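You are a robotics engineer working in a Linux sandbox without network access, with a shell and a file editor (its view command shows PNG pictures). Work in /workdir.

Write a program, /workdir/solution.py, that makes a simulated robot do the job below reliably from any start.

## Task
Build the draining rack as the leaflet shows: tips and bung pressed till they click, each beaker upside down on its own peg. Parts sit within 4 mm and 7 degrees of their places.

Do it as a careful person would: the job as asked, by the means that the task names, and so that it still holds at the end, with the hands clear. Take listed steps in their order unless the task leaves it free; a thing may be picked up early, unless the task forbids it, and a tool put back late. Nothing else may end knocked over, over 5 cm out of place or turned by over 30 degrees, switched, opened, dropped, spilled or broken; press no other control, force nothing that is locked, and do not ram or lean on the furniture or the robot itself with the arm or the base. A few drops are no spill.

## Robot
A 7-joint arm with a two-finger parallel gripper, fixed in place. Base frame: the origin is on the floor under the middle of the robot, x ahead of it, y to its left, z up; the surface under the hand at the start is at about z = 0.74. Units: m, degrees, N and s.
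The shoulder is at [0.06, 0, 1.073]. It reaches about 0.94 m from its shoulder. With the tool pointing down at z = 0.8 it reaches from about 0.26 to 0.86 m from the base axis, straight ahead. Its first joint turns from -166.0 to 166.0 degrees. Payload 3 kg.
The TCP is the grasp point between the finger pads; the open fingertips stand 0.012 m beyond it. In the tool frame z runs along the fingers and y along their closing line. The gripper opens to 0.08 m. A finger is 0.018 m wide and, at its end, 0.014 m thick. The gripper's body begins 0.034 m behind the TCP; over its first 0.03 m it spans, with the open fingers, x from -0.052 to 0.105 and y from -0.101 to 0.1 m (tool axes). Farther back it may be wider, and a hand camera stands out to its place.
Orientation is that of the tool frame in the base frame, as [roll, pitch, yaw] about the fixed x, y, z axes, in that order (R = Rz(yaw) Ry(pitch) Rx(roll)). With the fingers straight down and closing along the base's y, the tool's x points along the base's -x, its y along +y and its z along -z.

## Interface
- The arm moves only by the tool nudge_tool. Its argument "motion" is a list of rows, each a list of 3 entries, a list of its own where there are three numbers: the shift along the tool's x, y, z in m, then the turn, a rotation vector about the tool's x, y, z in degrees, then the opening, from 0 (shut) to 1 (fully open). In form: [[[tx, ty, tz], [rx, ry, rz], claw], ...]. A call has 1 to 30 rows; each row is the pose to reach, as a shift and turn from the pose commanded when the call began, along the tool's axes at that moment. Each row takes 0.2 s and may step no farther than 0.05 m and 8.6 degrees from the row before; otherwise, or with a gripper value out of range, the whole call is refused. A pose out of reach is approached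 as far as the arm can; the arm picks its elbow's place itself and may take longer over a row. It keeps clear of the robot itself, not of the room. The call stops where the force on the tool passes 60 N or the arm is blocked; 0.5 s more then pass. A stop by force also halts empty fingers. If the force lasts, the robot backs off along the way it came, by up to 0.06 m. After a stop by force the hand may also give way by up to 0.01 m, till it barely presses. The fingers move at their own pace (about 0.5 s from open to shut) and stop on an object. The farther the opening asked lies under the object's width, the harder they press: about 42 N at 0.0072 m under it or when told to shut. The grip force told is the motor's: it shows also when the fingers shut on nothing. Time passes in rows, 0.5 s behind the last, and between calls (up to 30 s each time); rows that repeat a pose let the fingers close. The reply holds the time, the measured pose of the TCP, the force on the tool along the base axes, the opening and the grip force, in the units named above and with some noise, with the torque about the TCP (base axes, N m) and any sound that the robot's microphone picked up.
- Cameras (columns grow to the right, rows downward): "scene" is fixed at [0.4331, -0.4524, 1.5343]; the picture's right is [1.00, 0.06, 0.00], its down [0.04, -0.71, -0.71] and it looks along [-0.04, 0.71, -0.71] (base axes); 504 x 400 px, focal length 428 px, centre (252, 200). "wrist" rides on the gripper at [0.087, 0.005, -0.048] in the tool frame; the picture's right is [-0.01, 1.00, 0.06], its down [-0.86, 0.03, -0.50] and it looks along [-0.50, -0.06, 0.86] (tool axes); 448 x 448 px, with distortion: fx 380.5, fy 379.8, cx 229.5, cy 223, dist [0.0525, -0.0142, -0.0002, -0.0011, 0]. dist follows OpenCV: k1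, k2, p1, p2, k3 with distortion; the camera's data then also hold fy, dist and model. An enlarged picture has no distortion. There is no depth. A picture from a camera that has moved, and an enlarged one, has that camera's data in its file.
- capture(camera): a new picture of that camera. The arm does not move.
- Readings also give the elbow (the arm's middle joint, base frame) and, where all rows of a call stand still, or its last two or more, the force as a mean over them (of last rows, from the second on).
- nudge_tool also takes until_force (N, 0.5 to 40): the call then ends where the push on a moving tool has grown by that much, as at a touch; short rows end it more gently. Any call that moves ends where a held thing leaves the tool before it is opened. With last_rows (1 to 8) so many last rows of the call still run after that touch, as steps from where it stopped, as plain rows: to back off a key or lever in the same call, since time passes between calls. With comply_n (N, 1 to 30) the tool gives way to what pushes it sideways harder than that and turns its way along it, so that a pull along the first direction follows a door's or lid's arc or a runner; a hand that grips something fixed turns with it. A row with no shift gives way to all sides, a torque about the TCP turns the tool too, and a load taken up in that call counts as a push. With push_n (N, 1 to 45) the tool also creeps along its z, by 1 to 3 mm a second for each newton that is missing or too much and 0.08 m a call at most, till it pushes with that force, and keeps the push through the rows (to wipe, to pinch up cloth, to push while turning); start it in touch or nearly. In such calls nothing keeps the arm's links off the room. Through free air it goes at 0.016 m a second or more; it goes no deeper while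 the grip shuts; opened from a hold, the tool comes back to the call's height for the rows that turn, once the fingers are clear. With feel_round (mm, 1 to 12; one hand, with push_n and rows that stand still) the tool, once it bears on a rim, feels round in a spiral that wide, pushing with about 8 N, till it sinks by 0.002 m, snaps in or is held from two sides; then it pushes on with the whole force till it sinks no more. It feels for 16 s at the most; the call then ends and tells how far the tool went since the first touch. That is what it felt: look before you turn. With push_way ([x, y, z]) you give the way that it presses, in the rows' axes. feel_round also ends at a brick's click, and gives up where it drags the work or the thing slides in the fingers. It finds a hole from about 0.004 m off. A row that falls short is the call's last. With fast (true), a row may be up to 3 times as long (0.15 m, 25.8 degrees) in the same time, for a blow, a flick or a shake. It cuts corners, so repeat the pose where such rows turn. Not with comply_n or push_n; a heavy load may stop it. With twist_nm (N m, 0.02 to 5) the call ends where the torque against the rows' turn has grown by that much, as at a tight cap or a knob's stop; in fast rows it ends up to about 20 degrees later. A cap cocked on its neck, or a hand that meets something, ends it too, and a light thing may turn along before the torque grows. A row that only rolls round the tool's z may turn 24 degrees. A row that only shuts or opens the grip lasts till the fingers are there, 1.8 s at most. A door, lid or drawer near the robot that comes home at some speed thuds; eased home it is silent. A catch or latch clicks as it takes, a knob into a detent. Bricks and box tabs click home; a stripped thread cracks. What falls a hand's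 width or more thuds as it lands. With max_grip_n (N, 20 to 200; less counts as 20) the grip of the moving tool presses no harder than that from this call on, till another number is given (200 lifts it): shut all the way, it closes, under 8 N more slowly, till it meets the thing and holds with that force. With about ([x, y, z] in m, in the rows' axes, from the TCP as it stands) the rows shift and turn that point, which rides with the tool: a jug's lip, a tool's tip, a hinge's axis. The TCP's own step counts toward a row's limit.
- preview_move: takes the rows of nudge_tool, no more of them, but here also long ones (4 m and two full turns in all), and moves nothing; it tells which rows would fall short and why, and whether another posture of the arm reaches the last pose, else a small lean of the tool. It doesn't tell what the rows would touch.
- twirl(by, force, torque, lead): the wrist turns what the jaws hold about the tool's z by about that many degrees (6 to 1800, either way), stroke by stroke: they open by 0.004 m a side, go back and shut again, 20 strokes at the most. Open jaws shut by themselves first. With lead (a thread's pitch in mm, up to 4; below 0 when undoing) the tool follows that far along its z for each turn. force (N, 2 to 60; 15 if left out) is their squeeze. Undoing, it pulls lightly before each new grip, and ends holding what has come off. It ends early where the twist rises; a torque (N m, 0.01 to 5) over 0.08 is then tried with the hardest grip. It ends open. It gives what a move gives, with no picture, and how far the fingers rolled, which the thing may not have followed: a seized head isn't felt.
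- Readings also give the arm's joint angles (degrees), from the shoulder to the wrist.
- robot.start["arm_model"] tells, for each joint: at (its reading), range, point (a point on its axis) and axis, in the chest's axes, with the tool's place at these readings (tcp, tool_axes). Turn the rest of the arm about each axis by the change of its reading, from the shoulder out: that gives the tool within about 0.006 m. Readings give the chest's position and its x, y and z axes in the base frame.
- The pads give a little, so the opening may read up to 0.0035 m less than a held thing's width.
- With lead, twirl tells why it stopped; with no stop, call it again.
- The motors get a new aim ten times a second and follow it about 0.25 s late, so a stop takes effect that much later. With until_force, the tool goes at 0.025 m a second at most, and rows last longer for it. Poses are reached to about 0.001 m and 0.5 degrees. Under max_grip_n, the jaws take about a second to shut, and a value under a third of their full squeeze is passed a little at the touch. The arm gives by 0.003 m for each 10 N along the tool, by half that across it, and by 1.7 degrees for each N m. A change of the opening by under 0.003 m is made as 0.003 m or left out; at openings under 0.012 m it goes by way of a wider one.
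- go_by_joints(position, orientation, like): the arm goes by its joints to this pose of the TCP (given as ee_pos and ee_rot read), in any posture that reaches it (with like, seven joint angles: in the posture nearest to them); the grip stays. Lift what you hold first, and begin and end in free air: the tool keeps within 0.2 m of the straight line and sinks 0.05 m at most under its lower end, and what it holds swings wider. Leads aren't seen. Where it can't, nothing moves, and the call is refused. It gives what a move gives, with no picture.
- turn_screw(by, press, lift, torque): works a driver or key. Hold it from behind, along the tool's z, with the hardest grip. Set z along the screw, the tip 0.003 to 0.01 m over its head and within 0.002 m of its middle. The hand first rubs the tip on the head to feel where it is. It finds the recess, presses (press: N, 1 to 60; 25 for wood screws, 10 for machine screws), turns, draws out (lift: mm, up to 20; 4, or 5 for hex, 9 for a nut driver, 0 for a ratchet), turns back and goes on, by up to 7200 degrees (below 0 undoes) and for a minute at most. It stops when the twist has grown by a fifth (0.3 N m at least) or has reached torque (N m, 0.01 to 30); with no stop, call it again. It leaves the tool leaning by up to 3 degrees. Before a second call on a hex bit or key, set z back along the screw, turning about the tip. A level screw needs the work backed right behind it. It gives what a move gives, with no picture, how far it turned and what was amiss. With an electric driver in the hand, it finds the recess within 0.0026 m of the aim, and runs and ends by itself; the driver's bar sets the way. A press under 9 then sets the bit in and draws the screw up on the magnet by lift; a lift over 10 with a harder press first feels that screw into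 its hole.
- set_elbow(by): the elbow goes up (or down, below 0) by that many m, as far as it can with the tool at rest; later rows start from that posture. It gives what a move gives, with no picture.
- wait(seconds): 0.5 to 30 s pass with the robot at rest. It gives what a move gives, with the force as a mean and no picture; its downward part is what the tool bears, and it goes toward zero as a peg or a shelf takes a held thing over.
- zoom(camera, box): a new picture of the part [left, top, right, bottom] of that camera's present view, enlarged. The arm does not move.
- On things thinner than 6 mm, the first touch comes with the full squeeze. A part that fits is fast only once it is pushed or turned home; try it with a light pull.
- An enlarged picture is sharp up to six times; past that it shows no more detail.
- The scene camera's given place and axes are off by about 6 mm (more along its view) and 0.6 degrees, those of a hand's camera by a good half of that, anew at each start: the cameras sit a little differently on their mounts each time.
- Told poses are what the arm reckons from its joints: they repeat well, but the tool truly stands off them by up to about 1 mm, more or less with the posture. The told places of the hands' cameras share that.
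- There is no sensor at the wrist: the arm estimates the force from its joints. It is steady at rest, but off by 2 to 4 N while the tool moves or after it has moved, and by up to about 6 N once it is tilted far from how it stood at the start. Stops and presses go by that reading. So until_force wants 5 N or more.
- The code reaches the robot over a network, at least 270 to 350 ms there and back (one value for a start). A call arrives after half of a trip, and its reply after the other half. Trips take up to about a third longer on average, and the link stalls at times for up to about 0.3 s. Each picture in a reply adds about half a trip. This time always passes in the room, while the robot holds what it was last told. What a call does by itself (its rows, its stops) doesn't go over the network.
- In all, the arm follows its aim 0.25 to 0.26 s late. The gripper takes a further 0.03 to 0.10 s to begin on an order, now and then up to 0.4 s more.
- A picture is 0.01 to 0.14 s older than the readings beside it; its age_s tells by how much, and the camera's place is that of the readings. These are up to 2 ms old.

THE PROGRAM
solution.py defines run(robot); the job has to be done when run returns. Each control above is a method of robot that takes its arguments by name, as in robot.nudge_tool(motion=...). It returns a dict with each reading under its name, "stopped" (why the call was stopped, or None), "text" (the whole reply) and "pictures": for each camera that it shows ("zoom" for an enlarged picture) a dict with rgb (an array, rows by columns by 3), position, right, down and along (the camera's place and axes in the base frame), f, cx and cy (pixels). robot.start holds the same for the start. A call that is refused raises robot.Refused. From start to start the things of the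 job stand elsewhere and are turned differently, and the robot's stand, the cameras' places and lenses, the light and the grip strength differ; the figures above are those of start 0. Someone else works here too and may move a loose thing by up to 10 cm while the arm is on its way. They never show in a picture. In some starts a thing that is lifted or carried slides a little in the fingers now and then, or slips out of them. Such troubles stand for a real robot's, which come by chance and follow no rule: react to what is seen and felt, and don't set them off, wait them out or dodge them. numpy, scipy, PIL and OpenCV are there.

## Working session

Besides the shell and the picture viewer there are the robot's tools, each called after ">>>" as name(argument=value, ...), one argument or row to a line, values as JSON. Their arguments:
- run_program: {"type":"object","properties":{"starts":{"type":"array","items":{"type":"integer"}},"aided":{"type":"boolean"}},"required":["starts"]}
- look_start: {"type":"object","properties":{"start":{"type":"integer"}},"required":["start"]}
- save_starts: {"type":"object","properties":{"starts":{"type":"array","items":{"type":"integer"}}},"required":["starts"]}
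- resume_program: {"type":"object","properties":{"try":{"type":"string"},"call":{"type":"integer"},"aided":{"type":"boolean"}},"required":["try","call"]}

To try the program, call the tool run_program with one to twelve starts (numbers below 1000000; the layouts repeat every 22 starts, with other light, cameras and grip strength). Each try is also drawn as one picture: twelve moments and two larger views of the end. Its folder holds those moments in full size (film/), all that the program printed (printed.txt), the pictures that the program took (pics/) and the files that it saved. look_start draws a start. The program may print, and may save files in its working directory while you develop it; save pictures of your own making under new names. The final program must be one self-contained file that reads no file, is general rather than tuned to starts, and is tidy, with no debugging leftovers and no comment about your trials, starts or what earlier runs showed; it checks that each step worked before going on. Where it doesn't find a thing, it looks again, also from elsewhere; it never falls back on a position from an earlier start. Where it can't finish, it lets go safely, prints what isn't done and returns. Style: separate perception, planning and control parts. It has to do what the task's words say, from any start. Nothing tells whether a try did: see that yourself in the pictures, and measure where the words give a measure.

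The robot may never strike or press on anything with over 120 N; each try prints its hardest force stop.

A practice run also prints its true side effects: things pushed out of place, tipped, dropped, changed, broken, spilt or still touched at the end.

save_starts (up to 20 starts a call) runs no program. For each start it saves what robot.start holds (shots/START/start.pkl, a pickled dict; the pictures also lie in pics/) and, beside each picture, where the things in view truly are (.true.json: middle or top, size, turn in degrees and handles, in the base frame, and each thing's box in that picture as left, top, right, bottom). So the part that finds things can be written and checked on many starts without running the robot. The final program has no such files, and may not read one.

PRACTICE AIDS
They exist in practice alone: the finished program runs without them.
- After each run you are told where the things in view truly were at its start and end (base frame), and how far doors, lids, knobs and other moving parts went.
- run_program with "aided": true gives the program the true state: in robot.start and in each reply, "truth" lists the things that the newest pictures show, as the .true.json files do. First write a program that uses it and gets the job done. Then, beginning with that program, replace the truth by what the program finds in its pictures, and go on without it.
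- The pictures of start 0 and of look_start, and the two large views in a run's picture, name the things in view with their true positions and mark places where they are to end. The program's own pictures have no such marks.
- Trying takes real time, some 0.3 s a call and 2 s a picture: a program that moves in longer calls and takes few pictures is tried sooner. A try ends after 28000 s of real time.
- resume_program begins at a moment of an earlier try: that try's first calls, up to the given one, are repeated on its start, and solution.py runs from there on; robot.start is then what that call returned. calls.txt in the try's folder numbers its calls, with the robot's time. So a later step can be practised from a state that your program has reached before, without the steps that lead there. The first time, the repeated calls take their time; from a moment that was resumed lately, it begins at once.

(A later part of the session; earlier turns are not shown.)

```bash
cd /workdir && ls && wc -l src/* && cat src/10_geometry.py src/20_parts.py
```

```text
build.py
cal0.py
cal4.pkl
cals.pkl
cals2.pkl
col0.py
finals.py
hands.py
kin0.py
leaf0.py
leaf1.py
lg.sh
lib.py
meas2.py
meas_base.py
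meas_parts.py
mont.py
pics
pr_head.py
presses.py
probe_lib.py
runs
shapes0.py
shots
show.py
solution.py
src
src_013
start0
sub.py
t_cal.py
t_det.py
t_fall.py
t_false.py
t_feat.py
t_h.py
t_leaf.py
t_leaf2.py
t_map.py
t_plan.py
t_rack.py
t_rng.py
t_room.py
t_scene.py
t_sur.py
t_sur2.py
vis0.py
   219 src/10_geometry.py
   146 src/20_parts.py
   403 src/30_vision.py
   314 src/40_scene.py
   374 src/50_planning.py
   107 src/60_control.py
   422 src/70_job.py
    74 src/90_dev.py
  2059 total
"""Builds the draining rack in the order of the leaflet.

Perception fits surface models of the parts to the edges in wrist-camera pictures. Planning picks
a grasp that is clear of everything both where a part stands and where it has to go. Control
moves the arm and seats parts by feel. The job at the end ties them together and checks each step.
"""
import itertools
from dataclasses import dataclass, replace
from functools import cached_property

import cv2
import numpy as np
from scipy.optimize import least_squares, linear_sum_assignment
from scipy.spatial import ConvexHull, Delaunay, cKDTree
from scipy.spatial.transform import Rotation

# ======================================================================================
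# Geometry
# ======================================================================================

MM = 1e-3
X, Y, Z = np.eye(3)
inverse = np.linalg.inv


def turn(vector):
    """Rotation matrix of a rotation vector in degrees."""
    return cv2.Rodrigues(np.radians(np.asarray(vector, float)))[0]


def turn_vector(rotation):
    return Rotation.from_matrix(rotation).as_rotvec(degrees=True)


def frame(position=(0, 0, 0), rotation=np.eye(3)):
    pose = np.eye(4)
    pose[:3, :3], pose[:3, 3] = rotation, position
    return pose


def apply(pose, points):
    return np.asarray(points) @ pose[:3, :3].T + pose[:3, 3]


def shifted(pose, offset):
    return frame(offset) @ pose


def turned(pose, vector, pivot=None):
    """The pose turned by a rotation vector about a pivot, by default its own origin."""
    pivot = pose[:3, 3] if pivot is None else pivot
    return frame(pivot, turn(vector)) @ frame(-pivot) @ pose


def unit(vectors):
    return vectors / np.maximum(np.linalg.norm(vectors, axis=-1, keepdims=True), 1e-12)


def heading(vector):
    return np.degrees(np.arctan2(vector[1], vector[0]))


def toward(angle):
    return np.array([np.cos(np.radians(angle)), np.sin(np.radians(angle)), 0.0])


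def wrapped(angle, period=360.0):
    return (angle + period / 2) % period - period / 2


def angle_between(a, b):
    return np.degrees(np.arccos(np.clip(unit(a) @ unit(b), -1, 1)))


def gap(a, b):
    """Distance of two points as seen from above."""
    return float(np.hypot(a[0] - b[0], a[1] - b[1]))


def between(a, b, share):
    return frame(a[:3, 3] + share * (b - a)[:3, 3], a[:3, :3] @ turn(share * turn_vector(a[:3, :3].T @ b[:3, :3])))


def difference(a, b):
    """Distance and angle between two poses."""
    return np.linalg.norm((a - b)[:3, 3]), np.linalg.norm(turn_vector(a[:3, :3].T @ b[:3, :3]))


def gaps(points, point):
    return np.linalg.norm((np.asarray(points) - point)[..., :2], axis=-1)


def hubs(points, known, reach):
    """Further places such that each point is within reach of one of them, or of a known one."""
    left = [point for point in points if all(gap(point, place) > reach for place in known)]
    if not left:
        return []
    options = [(a + b) / 2 for a, b in itertools.combinations_with_replacement(left, 2)]
    place = max(options, key=lambda place: sum(2 - (d / reach) ** 2 for d in gaps(left, place) if d < reach))
    return [place, *hubs(left, [place], reach)]


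def grid(centre, reach, step):
    """A level square of points round the centre."""
    x, y = np.meshgrid(*[np.arange(-reach, reach + step / 2, step)] * 2)
    return np.dstack([x, y, 0 * x]) + centre


class Piece:
    """A profile of (radius, height, shows as an edge), in mm, swept round a point or a rectangle."""

    def __init__(self, profile, core=(0, 0), at=(0, 0, 0), rotation=np.eye(3), facets=6):
        profile = np.array(profile, float)
        angles = np.concatenate([np.linspace(q, q + 1, facets + 1) for q in range(4)]) * np.pi / 2
        corners = np.repeat([(1, 1), (-1, 1), (-1, -1), (1, -1)], facets + 1, axis=0) * core
        rims = corners + profile[:, None, :1] * np.c_[np.cos(angles), np.sin(angles)]
        rims[profile[:, 0] == 0] = 0
        grid = np.dstack([rims, np.repeat(profile[:, 1:2], len(angles), axis=1)])
        middles = (angles + np.append(angles[1:], 2 * np.pi)) / 2
        outward, upward = np.diff(profile[:, :2], axis=0).T[:, :, None]
        normals = np.dstack([upward * np.cos(middles), upward * np.sin(middles), -outward + 0 * middles])
        self.grid = (grid @ rotation.T + at) * MM
        self.normals = unit(normals) @ rotation.T
        self.sharp = profile[:, 2] > 0

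    def faces(self):
        here, beside = self.grid, np.roll(self.grid, -1, axis=1)
        quads = np.stack([here[:-1], beside[:-1], beside[1:], here[1:]], axis=2).reshape(-1, 4, 3)
        real = np.linalg.norm(np.cross(quads[:, 2] - quads[:, 0], quads[:, 3] - quads[:, 1]), axis=1) > 1e-9
        return quads[real], self.normals.reshape(-1, 3)[real]

    def edges(self):
        """Rows of start, end, the normals of both neighbouring faces, and whether the edge is sharp."""
        padded = np.concatenate([self.normals[:1], self.normals, self.normals[-1:]])
        sharp = np.broadcast_to(self.sharp[:, None], self.grid.shape[:2])
        around = np.dstack([self.grid, np.roll(self.grid, -1, axis=1), padded[:-1], padded[1:], sharp])
        along = np.dstack([self.grid[:-1], self.grid[1:], np.roll(self.normals, 1, axis=1), self.normals,
                           0 * sharp[1:]])
        return np.vstack([around.reshape(-1, 13), along.reshape(-1, 13)])


class Shape:
    """The surface of a rigid thing, with sample points on all lines that can show as edges."""

    def __init__(self, pieces, scale=1.0, spacing=1.5):
        quads, self.normals = (np.concatenate(part) for part in zip(*(p.faces() for p in pieces)))
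        self.quads = scale * quads
        edges = np.vstack([p.edges() for p in pieces])
        spans = edges[:, 3:6] - edges[:, :3]
        lengths = np.linalg.norm(spans, axis=1)
        marks = np.arange(spacing * MM / 2, lengths.sum(), spacing * MM)
        index = np.searchsorted(np.cumsum(lengths), marks)
        share = (np.cumsum(lengths)[index] - marks) / lengths[index]
        self.points = scale * (edges[index, 3:6] - share[:, None] * spans[index])
        self.tangents = unit(spans[index])
        self.sides = np.stack([edges[index, 6:9], edges[index, 9:12]])
        self.side_heights = (self.sides * self.points).sum(axis=2)
        self.sharp = edges[index, 12] > 0
        self.low, self.high = self.quads.min(axis=(0, 1)), self.quads.max(axis=(0, 1))
        self.middle, self.radius = (self.low + self.high) / 2, np.linalg.norm(self.high - self.low) / 2
        self.skin, self.skin_normals = self.surface(300)
        self.usual_outline = len(self.outline(np.array([0.1, 0.1, 0.3]))[0])

    @cached_property
    def hull(self):
        return ConvexHull(self.quads.reshape(-1, 3))

    @cached_property
    def corners(self):
        return self.hull.points[self.hull.vertices]

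    @cached_property
    def cloud(self):
        """Surface points about a millimetre apart."""
        return np.float32(self.surface(min(int(2 * self.hull.area / MM ** 2), 150000))[0])

    def resting(self, rotation):
        """The pose with this rotation that has the middle over the origin and the lowest point level with it."""
        x, y, _ = rotation @ self.middle
        return frame((-x, -y, -(self.corners @ rotation[2]).min()), rotation)

    def encloses(self, points, margin=0.0):
        """Which of the points lie within the convex hull."""
        return np.all(points @ self.hull.equations[:, :3].T + self.hull.equations[:, 3] < margin, axis=1)

    def hides(self, eye, points):
        """Which of the points this surface hides from the eye, all in the shape's own frame."""
        corners, rays = self.quads - eye, points - eye
        heights = np.einsum("ij,ij->i", corners[:, 0], self.normals)
        front = heights < 0
        fences = unit(np.cross(np.roll(corners[front], -1, axis=1), corners[front]))
        inside = np.ones((len(points), front.sum()), bool)
        for side in range(4):
            inside &= rays @ fences[:, side].T >= -1e-9
        ray, quad = np.nonzero(inside)
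        behind = np.einsum("ij,ij->i", rays[ray], self.normals[front][quad]) - heights[front][quad]
        hidden = np.zeros(len(points), bool)
        hidden[ray[behind < -0.15 * MM]] = True
        return hidden

    def outline(self, eye, most=None):
        """Points and tangents of the edges seen from the eye."""
        left, right = self.sides @ eye > self.side_heights
        index = np.flatnonzero((left != right) | (self.sharp & left))
        if most and len(index) > most:
            index = index[np.arange(most) * len(index) // most]
        index = index[~self.hides(eye, self.points[index])]
        return self.points[index], self.tangents[index]

    def surface(self, count):
        """Points spread evenly over the surface, with their normals."""
        random = np.random.default_rng(0)
        triangles = np.concatenate([self.quads[:, [0, 1, 2]], self.quads[:, [0, 2, 3]]])
        areas = np.linalg.norm(np.cross(*(triangles[:, k] - triangles[:, 0] for k in (1, 2))), axis=1)
        index = np.searchsorted(np.cumsum(areas), (np.arange(count) + 0.5) / count * areas.sum())
        points = np.einsum("ij,ijk->ik", random.dirichlet(np.ones(3), count), triangles[index])
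        return points, np.tile(self.normals, (2, 1))[index]


# ======================================================================================
# The parts, in mm at nominal size, with z up from each part's foot
# ======================================================================================

PEG_SOCKETS = [(x, 46) for x in (-117, -39, 39, 117)]
HOOP_SOCKETS = [(x, y) for x in (-142, -105, -68) for y in (-16, -72)]
PANEL_DISCS = [(x, 62) for x in (-44.4, -14.8, 14.8, 44.4)]
PEG_PIVOT, PEG_PLAY = 24, 3.5
LEAFLET_SLOPE, LEAFLET_FOOT = 60, 5 * MM


def rounded(radius, height, fillet, sharp=0):
    """Profile of a rounded upper corner and the flat top inside it."""
    return [(radius, height - fillet, 0), (radius - 0.29 * fillet, height - 0.29 * fillet, sharp),
            (radius - fillet + 0.01, height, 0), (0, height, 0)]


def socket(at, outer, top, bore, chamfer, **form):
    profile = [(outer, 16, 0), (outer, top, 1), (bore + chamfer, top, 0), (bore, top - chamfer, 1), (bore, 16, 0)]
    return Piece(profile, at=(*at, 0), **form)


def stripe(radius, core, at, facets=1):
    return Piece([(radius, 0, 1), (0, 0, 0)], core, at, facets=facets)


def wire(path, radius):
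    """Round rods from corner to corner of a path in the y-z plane."""
    return [Piece([(radius, 0, 0), (radius, np.hypot(y1 - y0, z1 - z0), 0)], at=(0, y0, z0), facets=4,
                  rotation=turn(-X * heading((z1 - z0, y1 - y0))))
            for (y0, z0), (y1, z1) in zip(path, path[1:])]


RACK = [
    Piece([(3, 0, 0), *rounded(3, 16, 3)], core=(157, 87), facets=2),
    *(socket(at, 9.83, 31.8, 4.86, 0.8) for at in PEG_SOCKETS),
    *(socket(at, 7.86, 29.9, 3.54, 1.7) for at in HOOP_SOCKETS),
    socket((-12, -44), 33.3, 29.9, 28.75, 1.8, facets=10),
    socket((78, -44), 4.1, 24, 0.1, 1.5, core=(42.7, 28.7), facets=1),
    socket((143, -44), 10.35, 24.7, 5.33, 0.8),
    *(stripe(0.94, (149.5, 0), (0, y, 16.35)) for y in (-80.15, -4.5, 2.7, 9.9, 74.8))]
PANEL = [stripe(0.1, (60.7, 34.2), (0, 44.8, 0.05)), *(stripe(8.5, (0, 0), (*at, 0.1), 4) for at in PANEL_DISCS)]
LEAFLET = [stripe(0.1, (210, 148.5), (-126.2, 148.5, 0)), *PANEL]
DISH = [Piece([(0, 0, 0), (1.5, 0, 0), (3, 1.8, 0), (3, 24.1, 1), (0.4, 24.1, 1), (0.4, 3, 0), (0, 3, 0)],
              core=(38.9, 24.9), facets=2)]
BUNG = [Piece([(0, 0, 0), (3.6, 0, 0), (5.1, 1.5, 0), (5.1, 6.3, 0), (8.9, 6.3, 0), (10.44, 7.8, 0),
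               (10.44, 22.2, 0), (9.07, 23.65, 1), (0, 23.65, 0)])]
GRATE = [
    Piece([(0, 0, 0), (0.01, 0, 0), (1, 1, 0), *rounded(1, 7.7, 1, 1)], core=(36.6, 22.3), facets=1),
    Piece([(2.5, 7.7, 0), *rounded(2.5, 36, 2.5)], core=(3.3, 10), facets=2),
    *(stripe(1.88, (0, 15.4), (side * (11.67 + 9 * k), 0, 8.35), 2) for side in (1, -1) for k in range(3))]
HOOP = [
    Piece([(0, 78.9, 0), (0.01, 78.9, 0), (1.8, 79.6, 0), (2.5, 81.4, 0), *rounded(2.5, 91.9, 2.5)],
          core=(3.5, 12.5), facets=2),
    *wire([(-28, 0), (-28, 75), (-26.3, 80.6), (-22.6, 83.9), (-18, 85), (18, 85), (22.6, 83.9), (26.3, 80.6),
           (28, 75), (28, 0)], 2.95)]
POT = [Piece([(0, 0, 0), (26, 0, 0), (27.8, 1.8, 0), (27.8, 79.7, 1), (25.9, 79.7, 1), (25.9, 3, 0), (0, 3, 0)],
             facets=10)]
INSERT = [Piece([(0, 0, 0), (22, 0, 0), (23.8, 2, 0), (23.8, 7.1, 1), (3.8, 7.1, 0), (3.8, 84.8, 0), (5.85, 84.8, 0),
                 (7.85, 86.8, 0), (7.85, 101.2, 0), (5.9, 103.2, 0), (0, 103.2, 0)], facets=8)]
PEG = [Piece([(0, 0, 0), (3, 0, 0), (4.5, 1.5, 0), (4.5, 15.3, 0), (9.47, 15.3, 0), (9.47, 18.7, 0), (6.6, 21, 0),
              (6.6, 90.3, 1), (4.55, 90.3, 0), (4.55, 97.7, 0), (3.4, 99.2, 1), (0, 99.2, 0)])]
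TIP = [Piece([(0, 9, 0), (4.9, 9, 0), (4.9, 0, 1), (10.05, 0, 1), *rounded(10.05, 13.6, 1, 1)])]
BEAKER = [Piece([(0, 64.4, 0), (21.7, 64.4, 0), (25.8, 0, 1), (27.75, 0, 1), *rounded(23.7, 67.7, 2, 1)], facets=10)]


@dataclass(frozen=True)
class Hold:
    """Where the TCP goes on a part, the width between the pads, and the turn of their closing line from y."""
    at: tuple
    width: float
    yaw: float = 0
    cost: float = 0


@dataclass(frozen=True, eq=False)
class Kind:
    """A kind of part: its looks, its seats on the rack, how deep it goes into them, and how it is handled.

    Holds are for the upright part. Falls are its turns about x and y when it has fallen over, pinches are
    where it can be gripped then, and rights is the tilt from which it stands up by itself.
    """
    name: str
    tint: str
    pieces: list
    seats: list
    depth: float
    holds: list
    falls: list
    pinches: list
    rights: float = 0
    round: bool = True
    squeeze: float = 200
    pressed: bool = False
    clicks: bool = False
    scale: float = 1.0

    @cached_property
    def shape(self):
        return Shape(self.pieces, self.scale)

    @property
    def stands(self):
        return self.rights > 0

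    @property
    def wobbles(self):
        """Pegs have some play in their sockets, and what is on them leans along."""
        return self.seats[0][:2] in PEG_SOCKETS

    @property
    def mm(self):
        return self.scale * MM


PARTS = [
    Kind("dish", "pale", DISH, [(78, -44, 16)], depth=8, round=False, squeeze=25,
         holds=[*(Hold((x, 0, 25), 55.8, 0, abs(x) / 20) for x in (0, 14, 28)),
                *(Hold((40.6, y, 25), 2.6, 90, 2 + abs(y) / 20) for y in (0, -12, 12)),
                *(Hold((x, 26.6, 25), 2.6, 0, 2 + abs(x) / 20) for x in (0, -26, 26))],
         falls=[(0, 90), (90, 0), (0, 180)], pinches=[Hold((30, 0, 12), 55.8)], rights=40),
    Kind("bung", "dark", BUNG, [(143, -44, 18)], depth=6.3, pressed=True, clicks=True,
         holds=[Hold((0, 0, 23), 20.9), Hold((0, 0, 27), 20.9, cost=2)],
         falls=[(0, 90), (0, 180)], pinches=[Hold((0, 0, z), 20.9) for z in (12, 16, 20)], rights=8),
    Kind("grate", "teal", GRATE, [(78, -44, 19.8)], depth=21, round=False,
         holds=[Hold((0, 0, 36), 11.6, 90), Hold((0, 0, 37), 25, 0, 1), Hold((0, 7, 38), 11.6, 90, 2),
                Hold((0, 0, 40), 11.6, 90, 2), Hold((4, 0, 40), 25, 0, 3)],
         falls=[(111, 0), (0, 138)], pinches=[Hold((26, 0, 4), 46.6), Hold((0, 4, 28), 11.6, 90)], rights=52),
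    Kind("hoop", "grey", HOOP, [(x, -44, 16) for x in (-142, -105, -68)], depth=14, round=False, pressed=True,
         holds=[Hold((0, 0, 86), 12, 90), Hold((0, 0, 92), 12, 90, 1)],
         falls=[(0, 88)], pinches=[Hold((0, 0, 68), 61.9)]),
    Kind("pot", "grey", POT, [(-12, -44, 16.5)], depth=14, squeeze=25,
         holds=[Hold((0, 0, 72), 55.6), Hold((0, 0, 78), 55.6, cost=1), Hold((5, 0, 74), 55.6, cost=4)],
         falls=[(0, 90), (0, 180)], pinches=[Hold((0, 0, z), 55.6) for z in (12, 68)], rights=16),
    Kind("insert", "teal", INSERT, [(-12, -44, 20.8)], depth=77,
         holds=[Hold((0, 0, 96), 15.7), Hold((0, 0, 101), 15.7, cost=1)],
         falls=[(0, 99.6)], pinches=[Hold((0, 0, 94), 15.7)], rights=20),
    Kind("peg", "pale", PEG, [(*at, 17.2) for at in PEG_SOCKETS], depth=15.3, pressed=True,
         holds=[Hold((0, 0, 83), 13.2), Hold((0, 0, 90), 13.2, cost=1)],
         falls=[(0, 92.3)], pinches=[Hold((0, 0, 82), 13.2), Hold((0, 0, 62), 13.2)]),
    Kind("tip", "teal", TIP, [(*at, 108) for at in PEG_SOCKETS], depth=9, pressed=True, clicks=True,
         holds=[Hold((0, 0, 15), 20.1), Hold((0, 0, 17.5), 20.1, cost=1), Hold((0, 0, 20), 20.1, cost=3)],
         falls=[(0, 90), (0, 180)], pinches=[Hold((0, 0, z), 20.1) for z in (4, 9)], rights=36),
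    Kind("beaker", "vivid", BEAKER, [(*at, 57.2) for at in PEG_SOCKETS], depth=64.4, squeeze=20,
         holds=[Hold((0, 0, 58), 50), Hold((0, 0, 66), 49, cost=1), Hold((5, 0, 64), 49, cost=4)],
         falls=[(0, 93.5), (0, 180)], pinches=[Hold((0, 0, 54), 49.5), Hold((0, 0, 12), 54.5)], rights=16)]
```

```bash
cd /workdir && cat src/30_vision.py
```

```text
# ======================================================================================
# Perception: pictures and model fitting
# ======================================================================================

DIRECTIONS = 8


@dataclass(eq=False)
class Thing:
    """Quality is the share of its outline that met edges; sightings count how often all of it was in view."""
    shape: Shape
    pose: np.ndarray
    kind: Kind = None
    quality: float = 0.0
    sightings: float = 0.0
    hue: float = 0.0

    @property
    def middle(self):
        return apply(self.pose, self.shape.middle)

    @property
    def top(self):
        return apply(self.pose, self.shape.high * Z)

    @property
    def corners(self):
        return apply(self.pose, self.shape.corners)

    @property
    def tilt(self):
        return angle_between(self.pose[:3, 2], Z)

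    @property
    def fallen(self):
        return bool(self.tilt > 35)

    @property
    def evidence(self):
        """Compares poses of one thing, in favour of the one that accounts for more edges."""
        return self.quality * np.sqrt(self.sightings)

    def moved(self, motion):
        return replace(self, pose=motion @ self.pose)

    def overlaps(self, other):
        return np.linalg.norm(self.middle - other.middle) < self.shape.radius + other.shape.radius and any(
            a.shape.encloses(apply(inverse(a.pose) @ b.pose, b.shape.skin), 0.5 * MM).mean() > 0.25
            for a, b in ((self, other), (other, self)))


def tool_pose(reading):
    return frame(reading["ee_pos"], Rotation.from_euler("xyz", reading["ee_rot"], degrees=True).as_matrix())


def camera_pose(picture):
    axes = np.array([picture["right"], picture["down"], picture["along"]]).T
    return frame(picture["position"], Rotation.from_matrix(axes).as_matrix())


def tones(rgb):
    """Log brightness and two colour differences, which don't depend on the exposure."""
    mix = np.float32([(1 / 3, 1 / 3, 1 / 3), (0.707, -0.707, 0), (0.408, 0.408, -0.816)])
    return np.log(np.float32(rgb) + 8) @ mix.T


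class Camera:
    """What has been learnt about the wrist camera: the error of its mount and its colour cast."""

    def __init__(self, start):
        self.told = inverse(tool_pose(start)) @ camera_pose(start["pictures"]["wrist"])
        self.error = np.eye(4)
        self.cast = np.zeros(2)

    @property
    def in_tool(self):
        return self.told @ self.error

    def learn_cast(self, views):
        self.cast = np.median([np.median(tones(view.rgb[view.clear][::7]), axis=0)[1:] for view in views], axis=0)


class View:
    """One undistorted picture of the wrist camera."""

    def __init__(self, picture, camera, opening):
        self.rgb, self.camera, self.opening = np.asarray(picture["rgb"]), camera, opening
        self.f, self.centre = picture["f"], np.array([picture["cx"], picture["cy"]]) - 0.5
        self.told, self.size = camera_pose(picture), np.array(self.rgb.shape[1::-1])
        if "dist" in picture:
            lens, ideal = (np.array([(self.f, 0, self.centre[0]), (0, fy, self.centre[1]), (0, 0, 1)])
                           for fy in (picture["fy"], self.f))
            maps = cv2.initUndistortRectifyMap(lens, np.float64(picture["dist"]), None, ideal, self.size, cv2.CV_32FC1)
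            self.rgb = cv2.remap(self.rgb, *maps, cv2.INTER_CUBIC, borderMode=cv2.BORDER_REPLICATE)

    @property
    def pose(self):
        return self.told @ self.camera.error

    @property
    def tool(self):
        return self.told @ inverse(self.camera.told)

    def pixels(self, local):
        return self.centre + self.f * local[..., :2] / np.maximum(local[..., 2:], 1e-3)

    def project(self, points):
        return self.pixels(apply(inverse(self.pose), points))

    def sample(self, layer, pixels):
        columns, rows = np.moveaxis(np.clip(np.rint(pixels), 0, self.size - 1).astype(int), -1, 0)
        return layer[rows, columns]

    @cached_property
    def clear(self):
        """Which pixels are away from the border and not covered by the fingers."""
        mask = np.zeros(self.rgb.shape[:2], np.uint8)
        mask[6:-6, 6:-6] = 1
        for side, (low, high) in itertools.product((1, -1), [((-10.5, -1, -14), (10.5, 16, 13.5)),
                                                             ((-12, 5, -14), (12, 20, -6)),
                                                             ((-13, 6, -34), (13, 28, -14))]):
            corners = (np.array(list(itertools.product(*zip(low, high)))) * MM + Y * self.opening / 2) * (1, side, 1)
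            pixels = self.pixels(apply(inverse(self.camera.in_tool), corners))
            cv2.fillConvexPoly(mask, cv2.convexHull(np.int32(pixels)), 0)
        return mask > 0

    def without(self, held):
        """Masks what the fingers hold, given in the tool frame; returns the view."""
        mask = np.uint8(self.clear)
        for quad in self.project(apply(self.tool @ held.pose, held.shape.quads)):
            cv2.fillConvexPoly(mask, np.int32(quad.clip(-9999, 9999)), 0)
        self.clear = cv2.erode(mask, np.ones((3, 3))) > 0
        return self

    def shows(self, pixels):
        return self.sample(self.clear, pixels)

    def colours(self):
        """Tones with the picture's own brightness and the camera's cast taken out."""
        colours = tones(cv2.GaussianBlur(self.rgb, (0, 0), 1.0))
        return colours - np.float32([np.median(colours[::4, ::4, 0]), *self.camera.cast])

    @cached_property
    def tints(self):
        light, red, yellow = cv2.split(self.colours())
        strength, hue = cv2.cartToPolar(red, yellow, angleInDegrees=True)
        return {"pale": (strength < 0.12) & (light > -0.3), "grey": strength < 0.17,
                "dark": (strength < 0.17) & (light < -0.3), "vivid": strength > 0.11,
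                "teal": (strength > 0.14) & (hue > 175) & (hue < 232)}

    @cached_property
    def slopes(self):
        """Gradients of brightness and colour along both picture axes, in 1/64 of the picture's grain."""
        logs = np.log(np.float32(self.rgb) + 40)
        red, green, blue = cv2.split(cv2.GaussianBlur(logs, (0, 0), 1.2))
        layers = cv2.merge([cv2.GaussianBlur(logs.mean(axis=2), (0, 0), 0.9),
                            1.5 * (red - green), 1.5 * (blue - (red + green) / 2)])
        slopes = [cv2.Scharr(layers, cv2.CV_32F, *order, scale=1 / 32) for order in ((1, 0), (0, 1))]
        grain = max(np.median(np.linalg.norm(slopes[0][::3, ::3], axis=2)), 0.002)
        return [np.int16(slope * (64 / grain)) for slope in slopes]

    def edge_peaks(self, pixels, normals, reach):
        """Along each normal: where edges cross it, how distinct they are (0 to 1) and how strong."""
        offsets = np.arange(-np.ceil(reach) - 1, np.ceil(reach) + 2)
        spots = np.float32(pixels[:, None] + offsets[:, None] * normals[:, None])
        right, down = (cv2.remap(slope, spots, None, cv2.INTER_LINEAR) / np.float32(64) for slope in self.slopes)
        nx, ny = np.float32(normals.T[:, :, None, None])
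        across = ((right * nx + down * ny) ** 2).sum(axis=2)
        aligned = (across / ((right ** 2 + down ** 2).sum(axis=2) + 1e-9))[:, 1:-1]
        strength = np.sqrt(across)
        before, here, after = strength[:, :-2], strength[:, 1:-1], strength[:, 2:]
        peak = (here > before) & (here >= after)
        places = offsets[1:-1] + peak * 0.5 * (before - after) / np.minimum(before - 2 * here + after, -1e-6)
        return places, peak * here ** 3 / (here ** 3 + 2.5 ** 3) * aligned ** 3, here

    def edge_near(self, pixels, normals, width):
        places, distinct, _ = self.edge_peaks(pixels, normals, 4)
        return (distinct * np.exp(-0.5 * (places / width) ** 2)).max(axis=1)

    def edge_maps(self, tint=None):
        """One layer for each direction, high near edges of that direction that border on the tint."""
        right, down = (np.float32(slope) / 64 for slope in self.slopes)
        xx, xy, yy = (np.einsum("ijk,ijk->ij", a, b) for a, b in ((right, right), (right, down), (down, down)))
        block = np.ones((3, 3), np.uint8)
        allowed = self.clear * (cv2.dilate(np.uint8(self.tints[tint]), block, iterations=2) if tint else np.uint8(1))
        layers = []
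        for c, s, _ in np.float32([toward(180 * k / DIRECTIONS) for k in range(DIRECTIONS)]):
            across = c * c * xx + 2 * c * s * xy + s * s * yy
            distinct = across / (across + 4 ** 2) * (across / (xx + yy + 1e-6)) ** 2 * allowed
            layers.append(cv2.blur(cv2.dilate(distinct, block), (3, 3)) - 0.7 * cv2.blur(distinct, (25, 25)))
        return np.int8(100 * np.stack(layers))


def hidden_by(things, eye, points):
    """Which of the points are hidden from the eye behind one of the things."""
    hidden = np.zeros(len(points), bool)
    rays = unit(points - eye)
    for thing in things:
        to_middle = thing.middle - eye
        near = ~hidden & (to_middle @ to_middle - (rays @ to_middle) ** 2 < thing.shape.radius ** 2)
        if near.any():
            to_thing = inverse(thing.pose)
            hidden[near] = thing.shape.hides(apply(to_thing, eye), apply(to_thing, points[near]))
    return hidden


def outline(shape, view, to_camera, others=()):
    """The shape's visible edge points, with their pixels, edge normals and pixels per mm."""
    points, tangents = shape.outline(inverse(to_camera)[:3, 3])
    local = apply(to_camera, points)
    pixels = view.pixels(local)
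    normals = unit(view.pixels(apply(to_camera, points + 1e-4 * tangents)) - pixels)[:, ::-1] * (1, -1)
    seen = view.shows(pixels)
    seen[seen] = ~hidden_by(others, view.pose[:3, 3], apply(view.pose, local[seen]))
    return points[seen], pixels[seen], normals[seen], view.f * MM / local[seen, 2]


def fit(shape, views, to_camera, spread, reaches, others=(), start=None):
    """Pulls a shape's outline onto the edges in the views, looking less far (mm) in each round.

    to_camera(x, view) places the shape for the parameters x, which are expected within spread of
    zero. Returns them, the share of the outline that lies on edges, and the number of its points.
    """
    spread = np.float64(spread)
    x = np.zeros(len(spread)) if start is None else start
    for reach in reaches:
        tracks = []
        for view in views:
            points, pixels, normals, scale = outline(shape, view, to_camera(x, view), others)
            if len(points) >= 5:
                moved = [view.pixels(apply(to_camera(x + step, view), points)) for step in np.diag(spread * 1e-3)]
                slopes = ((np.array(moved) - pixels) * normals).sum(axis=2).T * 1e3
                tracks.append((slopes, scale, *view.edge_peaks(pixels, normals, max(reach * scale.max(), 3))))
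        if not tracks:
            return x, 0.0, 0
        move = np.zeros(len(x))
        for blur in reach * np.array([0.5, 0.5, 0.4, 0.3, 0.25, 0.2]):
            matrix, vector, found = np.eye(len(x)), -x / spread, []
            for slopes, scale, places, distinct, strength in tracks:
                width = np.maximum(blur * scale, 0.8)
                near = distinct * np.exp(-0.5 * ((places - (slopes @ move)[:, None]) / width[:, None]) ** 2)
                pull = near * np.sqrt(strength)
                aims = (pull * places).sum(axis=1) / (pull.sum(axis=1) + 1e-12)
                found.append(near.max(axis=1))
                weights = found[-1] / (found[-1] + 0.3) / (2 * width) ** 2
                matrix = matrix + slopes.T @ (weights[:, None] * slopes)
                vector = vector + slopes.T @ (weights * aims)
            move = np.linalg.solve(matrix, vector)
        x = x + move * spread
    found = np.concatenate(found)
    return x, found.mean(), len(found)


def views_of(thing, views):
    """Those views in whose field the thing may lie."""
    def in_field(view):
        local = apply(inverse(view.pose), thing.middle)
        margin = view.f * thing.shape.radius / max(local[2], 0.02)
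        return np.all(np.abs(view.pixels(local) - view.size / 2) < view.size / 2 + margin)
    return [view for view in views if in_field(view)]


def refined(thing, views, others=(), spread=(4, 4, 3, 1, 1, 4), reaches=(5, 2.5, 1.2), axes=None):
    """The thing at the nearby pose that fits the views best; spread is in mm along and degrees about the axes."""
    axes = frame(thing.middle) if axes is None else axes

    def pose(x):
        return axes @ frame(x[:3] * MM, turn(x[3:])) @ inverse(axes) @ thing.pose
    x, quality, count = fit(thing.shape, views_of(thing, views), lambda x, view: inverse(view.pose) @ pose(x),
                            spread, reaches, [other for other in others if other is not thing])
    return replace(thing, pose=pose(x), quality=quality, sightings=count / thing.shape.usual_outline)


def own_edges(thing, views, others=()):
    """The share of the outline on edges; rare directions count more, and lines that run on past the thing less."""
    total = weight = 0.0
    for view in views_of(thing, views):
        _, pixels, normals, _ = outline(thing.shape, view, inverse(view.pose) @ thing.pose, others)
        if len(pixels) >= 5:
            tangents = normals[:, ::-1] * (1, -1)
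            past = tangents * (np.ptp(pixels @ tangents.T, axis=0)[:, None] + 6)
            runs_on = np.maximum(*(view.edge_near(pixels + side * past, normals, 2.5) for side in (1, -1)))
            usual = normals.T @ normals / len(normals) + 0.1 * np.eye(2)
            rarity = np.einsum("ij,jk,ik->i", normals, inverse(usual), normals) ** 2
            total += rarity @ (view.edge_near(pixels, normals, 0.8) * (1 - 0.7 * runs_on))
            weight += rarity.sum()
    return total / max(weight, 1)


def surface_pixels(thing, view, others=()):
    """Pixels at which the view shows the thing's surface."""
    eye = view.pose[:3, 3]
    points, normals = apply(thing.pose, thing.shape.skin), thing.shape.skin_normals @ thing.pose[:3, :3].T
    points = points[np.einsum("ij,ij->i", unit(eye - points), normals) > 0.3]
    pixels = view.project(points[~hidden_by([thing, *others], eye, points)])
    return pixels[view.shows(pixels)]


def tinted_share(thing, views, others=()):
    hits = [view.sample(view.tints[thing.kind.tint], surface_pixels(thing, view, others))
            for view in views_of(thing, views)]
    return sum(map(np.sum, hits)) / max(sum(map(len, hits)), 1)


def mean_hue(thing, views, others=()):
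    colours = [view.sample(view.colours(), surface_pixels(thing, view, others)) for view in views_of(thing, views)]
    return heading(np.median(np.concatenate(colours)[:, 1:], axis=0))


def candidates(shape, tint, views, spots, rests, count, tile=0.08):
    """Tries each rest pose on each spot; returns the poses whose outlines meet the most edges."""
    maps = [view.edge_maps(tint) for view in views]
    busy, seen = np.zeros((2, len(spots)))
    for view, layers in zip(views, maps):
        pixels = view.project(spots + np.mean([apply(rest, shape.middle) for rest in rests], axis=0))
        window = int(2 * shape.radius * view.f / (view.pose[2, 3] - spots[0, 2])) + 1
        edges = cv2.boxFilter(np.float32(layers.max(axis=0) > 45), -1, (window, window), normalize=False)
        busy += view.shows(pixels) & (view.sample(edges, pixels) > 2 * window)
        seen += view.shows(pixels)
    spots = spots[busy > 0.6 * seen]
    _, tiles = np.unique(spots[:, :2] // tile, axis=0, return_inverse=True)
    best, choice = np.zeros(len(spots)), np.zeros(len(spots), int)
    for members in (np.flatnonzero(tiles == k) for k in np.unique(tiles)):
        centre = spots[members].mean(axis=0)
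        column = np.concatenate([spots[members[::7]], spots[members[::7]] + shape.high * Z])
        shares = np.array([view.shows(view.project(column)).mean() for view in views])
        chosen = [k for k in np.argsort(-shares)[:4] if shares[k] > 0.2]
        for number, rest in enumerate(rests):
            total, weight = np.zeros((2, len(members)))
            for view, layers in ((views[k], maps[k]) for k in chosen):
                to_camera = inverse(view.pose) @ shifted(rest, centre)
                points, tangents = shape.outline(inverse(to_camera)[:3, 3], 48)
                local = apply(to_camera, points)
                along = view.pixels(apply(to_camera, points + 1e-4 * tangents)) - view.pixels(local)
                layer = np.rint((heading(along.T) + 90) * DIRECTIONS / 180).astype(int) % DIRECTIONS
                lens = np.array([(view.f, 0, view.centre[0] + 0.5), (0, view.f, view.centre[1] + 0.5), Z])
                offsets = lens @ ((spots[members] - centre) @ view.pose[:3, :3]).T
                u, v, depth = np.float32(lens @ local.T)[:, :, None] + np.float32(offsets)[:, None]
                columns, rows = (np.int32(np.clip(a / depth, 0, n - 1)) for a, n in zip((u, v), view.size.tolist()))
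                shown = view.clear[rows, columns]
                total += (layers[layer[:, None], rows, columns] * shown).sum(axis=0) / 100 / (len(points) + 1)
                weight += shown.sum(axis=0) / (len(points) + 1)
            score = total / (weight + 0.5)
            better = score > best[members]
            best[members[better]], choice[members[better]] = score[better], number
    poses = []
    while len(poses) < count and best.max(initial=0) > 0.15:
        k = best.argmax()
        poses.append(shifted(rests[choice[k]], spots[k]))
        best[np.linalg.norm(spots - spots[k], axis=1) < 10 * MM] = 0
    return poses


def spot_rack(view, level):
    """The rack's pose and scale from the pattern of its dark holes, with the holes that were seen."""
    eye, way = view.pose[:3, 3], view.pose[:3, 2]
    plane = grid(eye + way * (level + 30 * MM - eye[2]) / way[2], 0.35, MM)
    pixels = np.float32(view.project(plane))
    light = cv2.GaussianBlur(cv2.remap(tones(view.rgb)[:, :, 0], pixels, None, cv2.INTER_LINEAR), (0, 0), 0.7)
    ring = np.uint8(np.abs(np.linalg.norm(grid(np.zeros(3), 7, 1), axis=2) - 6.7) < 0.5)
    depth = cv2.GaussianBlur(cv2.erode(light, ring) - light, (0, 0), 1.0) * view.shows(pixels)
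    peaks = (depth == cv2.dilate(depth, np.ones((13, 13)))) & (depth > 0.17)
    darkest = np.argsort(-depth[peaks])[:40]
    blobs, pixels, depth = (layer[peaks][darkest] for layer in (plane @ (1, 1j, 0), pixels, depth))
    holes = np.array([(*at, 31) for at in PEG_SOCKETS] + [(*at, 29) for at in HOOP_SOCKETS] + [(143, -44, 24)]) * MM
    pattern = holes @ (1, 1j, 0)
    best, result = 0, None
    for a, b in ((0, 3), (1, 3), (5, 2), (9, 1), (9, 0), (4, 1)):
        similarities = (blobs[None] - blobs[:, None]) / (pattern[b] - pattern[a])
        for i, j in np.argwhere(np.abs(np.abs(similarities) - 1) < 0.15):
            misses = np.abs((blobs[i] + similarities[i, j] * (pattern - pattern[a]))[:, None] - blobs)
            met = misses.min(axis=1) < 4 * MM
            score = depth[misses.argmin(axis=1)[met]].sum()
            if met.sum() >= 7 and score > best:
                origin = blobs[i] - similarities[i, j] * pattern[a]
                pose = frame((origin.real, origin.imag, level), turn(Z * np.angle(similarities[i, j], deg=True)))
                best, result = score, (pose, holes[met], pixels[misses.argmin(axis=1)[met]])
    return result


def calibrate(camera, views, level):
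    """Finds the rack's pose, the size of the kit and the camera's mounting error together."""
    sightings = [(view, *found) for view in views if (found := spot_rack(view, level))]
    if len(sightings) < 2:
        return None

    def rack_pose(x):
        return sightings[0][1] @ frame(x[:3] * MM, turn(Z * x[3]))

    def error(x):
        return frame(x[5:8] * MM, turn(x[8:]))

    def to_camera(x, view):
        return inverse(view.told @ error(x)) @ rack_pose(x) @ np.diag([1 + x[4]] * 3 + [1])

    def misses(x):
        return np.concatenate([x / spread] + [(view.pixels(apply(to_camera(x, view), holes)) - pixels).ravel()
                                              for view, _, holes, pixels in sightings])
    spread = np.array([20, 20, 20, 3, 0.06, 4, 4, 4, 0.4, 0.4, 0.4])
    x = least_squares(misses, np.zeros(11), loss="soft_l1", x_scale=spread).x
    x, quality, _ = fit(Shape(RACK, spacing=2.5), views, to_camera, spread, (4, 2.5, 1.5, 1.2), start=x)
    camera.error = error(x)
    return Thing(Shape(RACK, 1 + x[4], 2.5), rack_pose(x), quality=quality), 1 + x[4]
```

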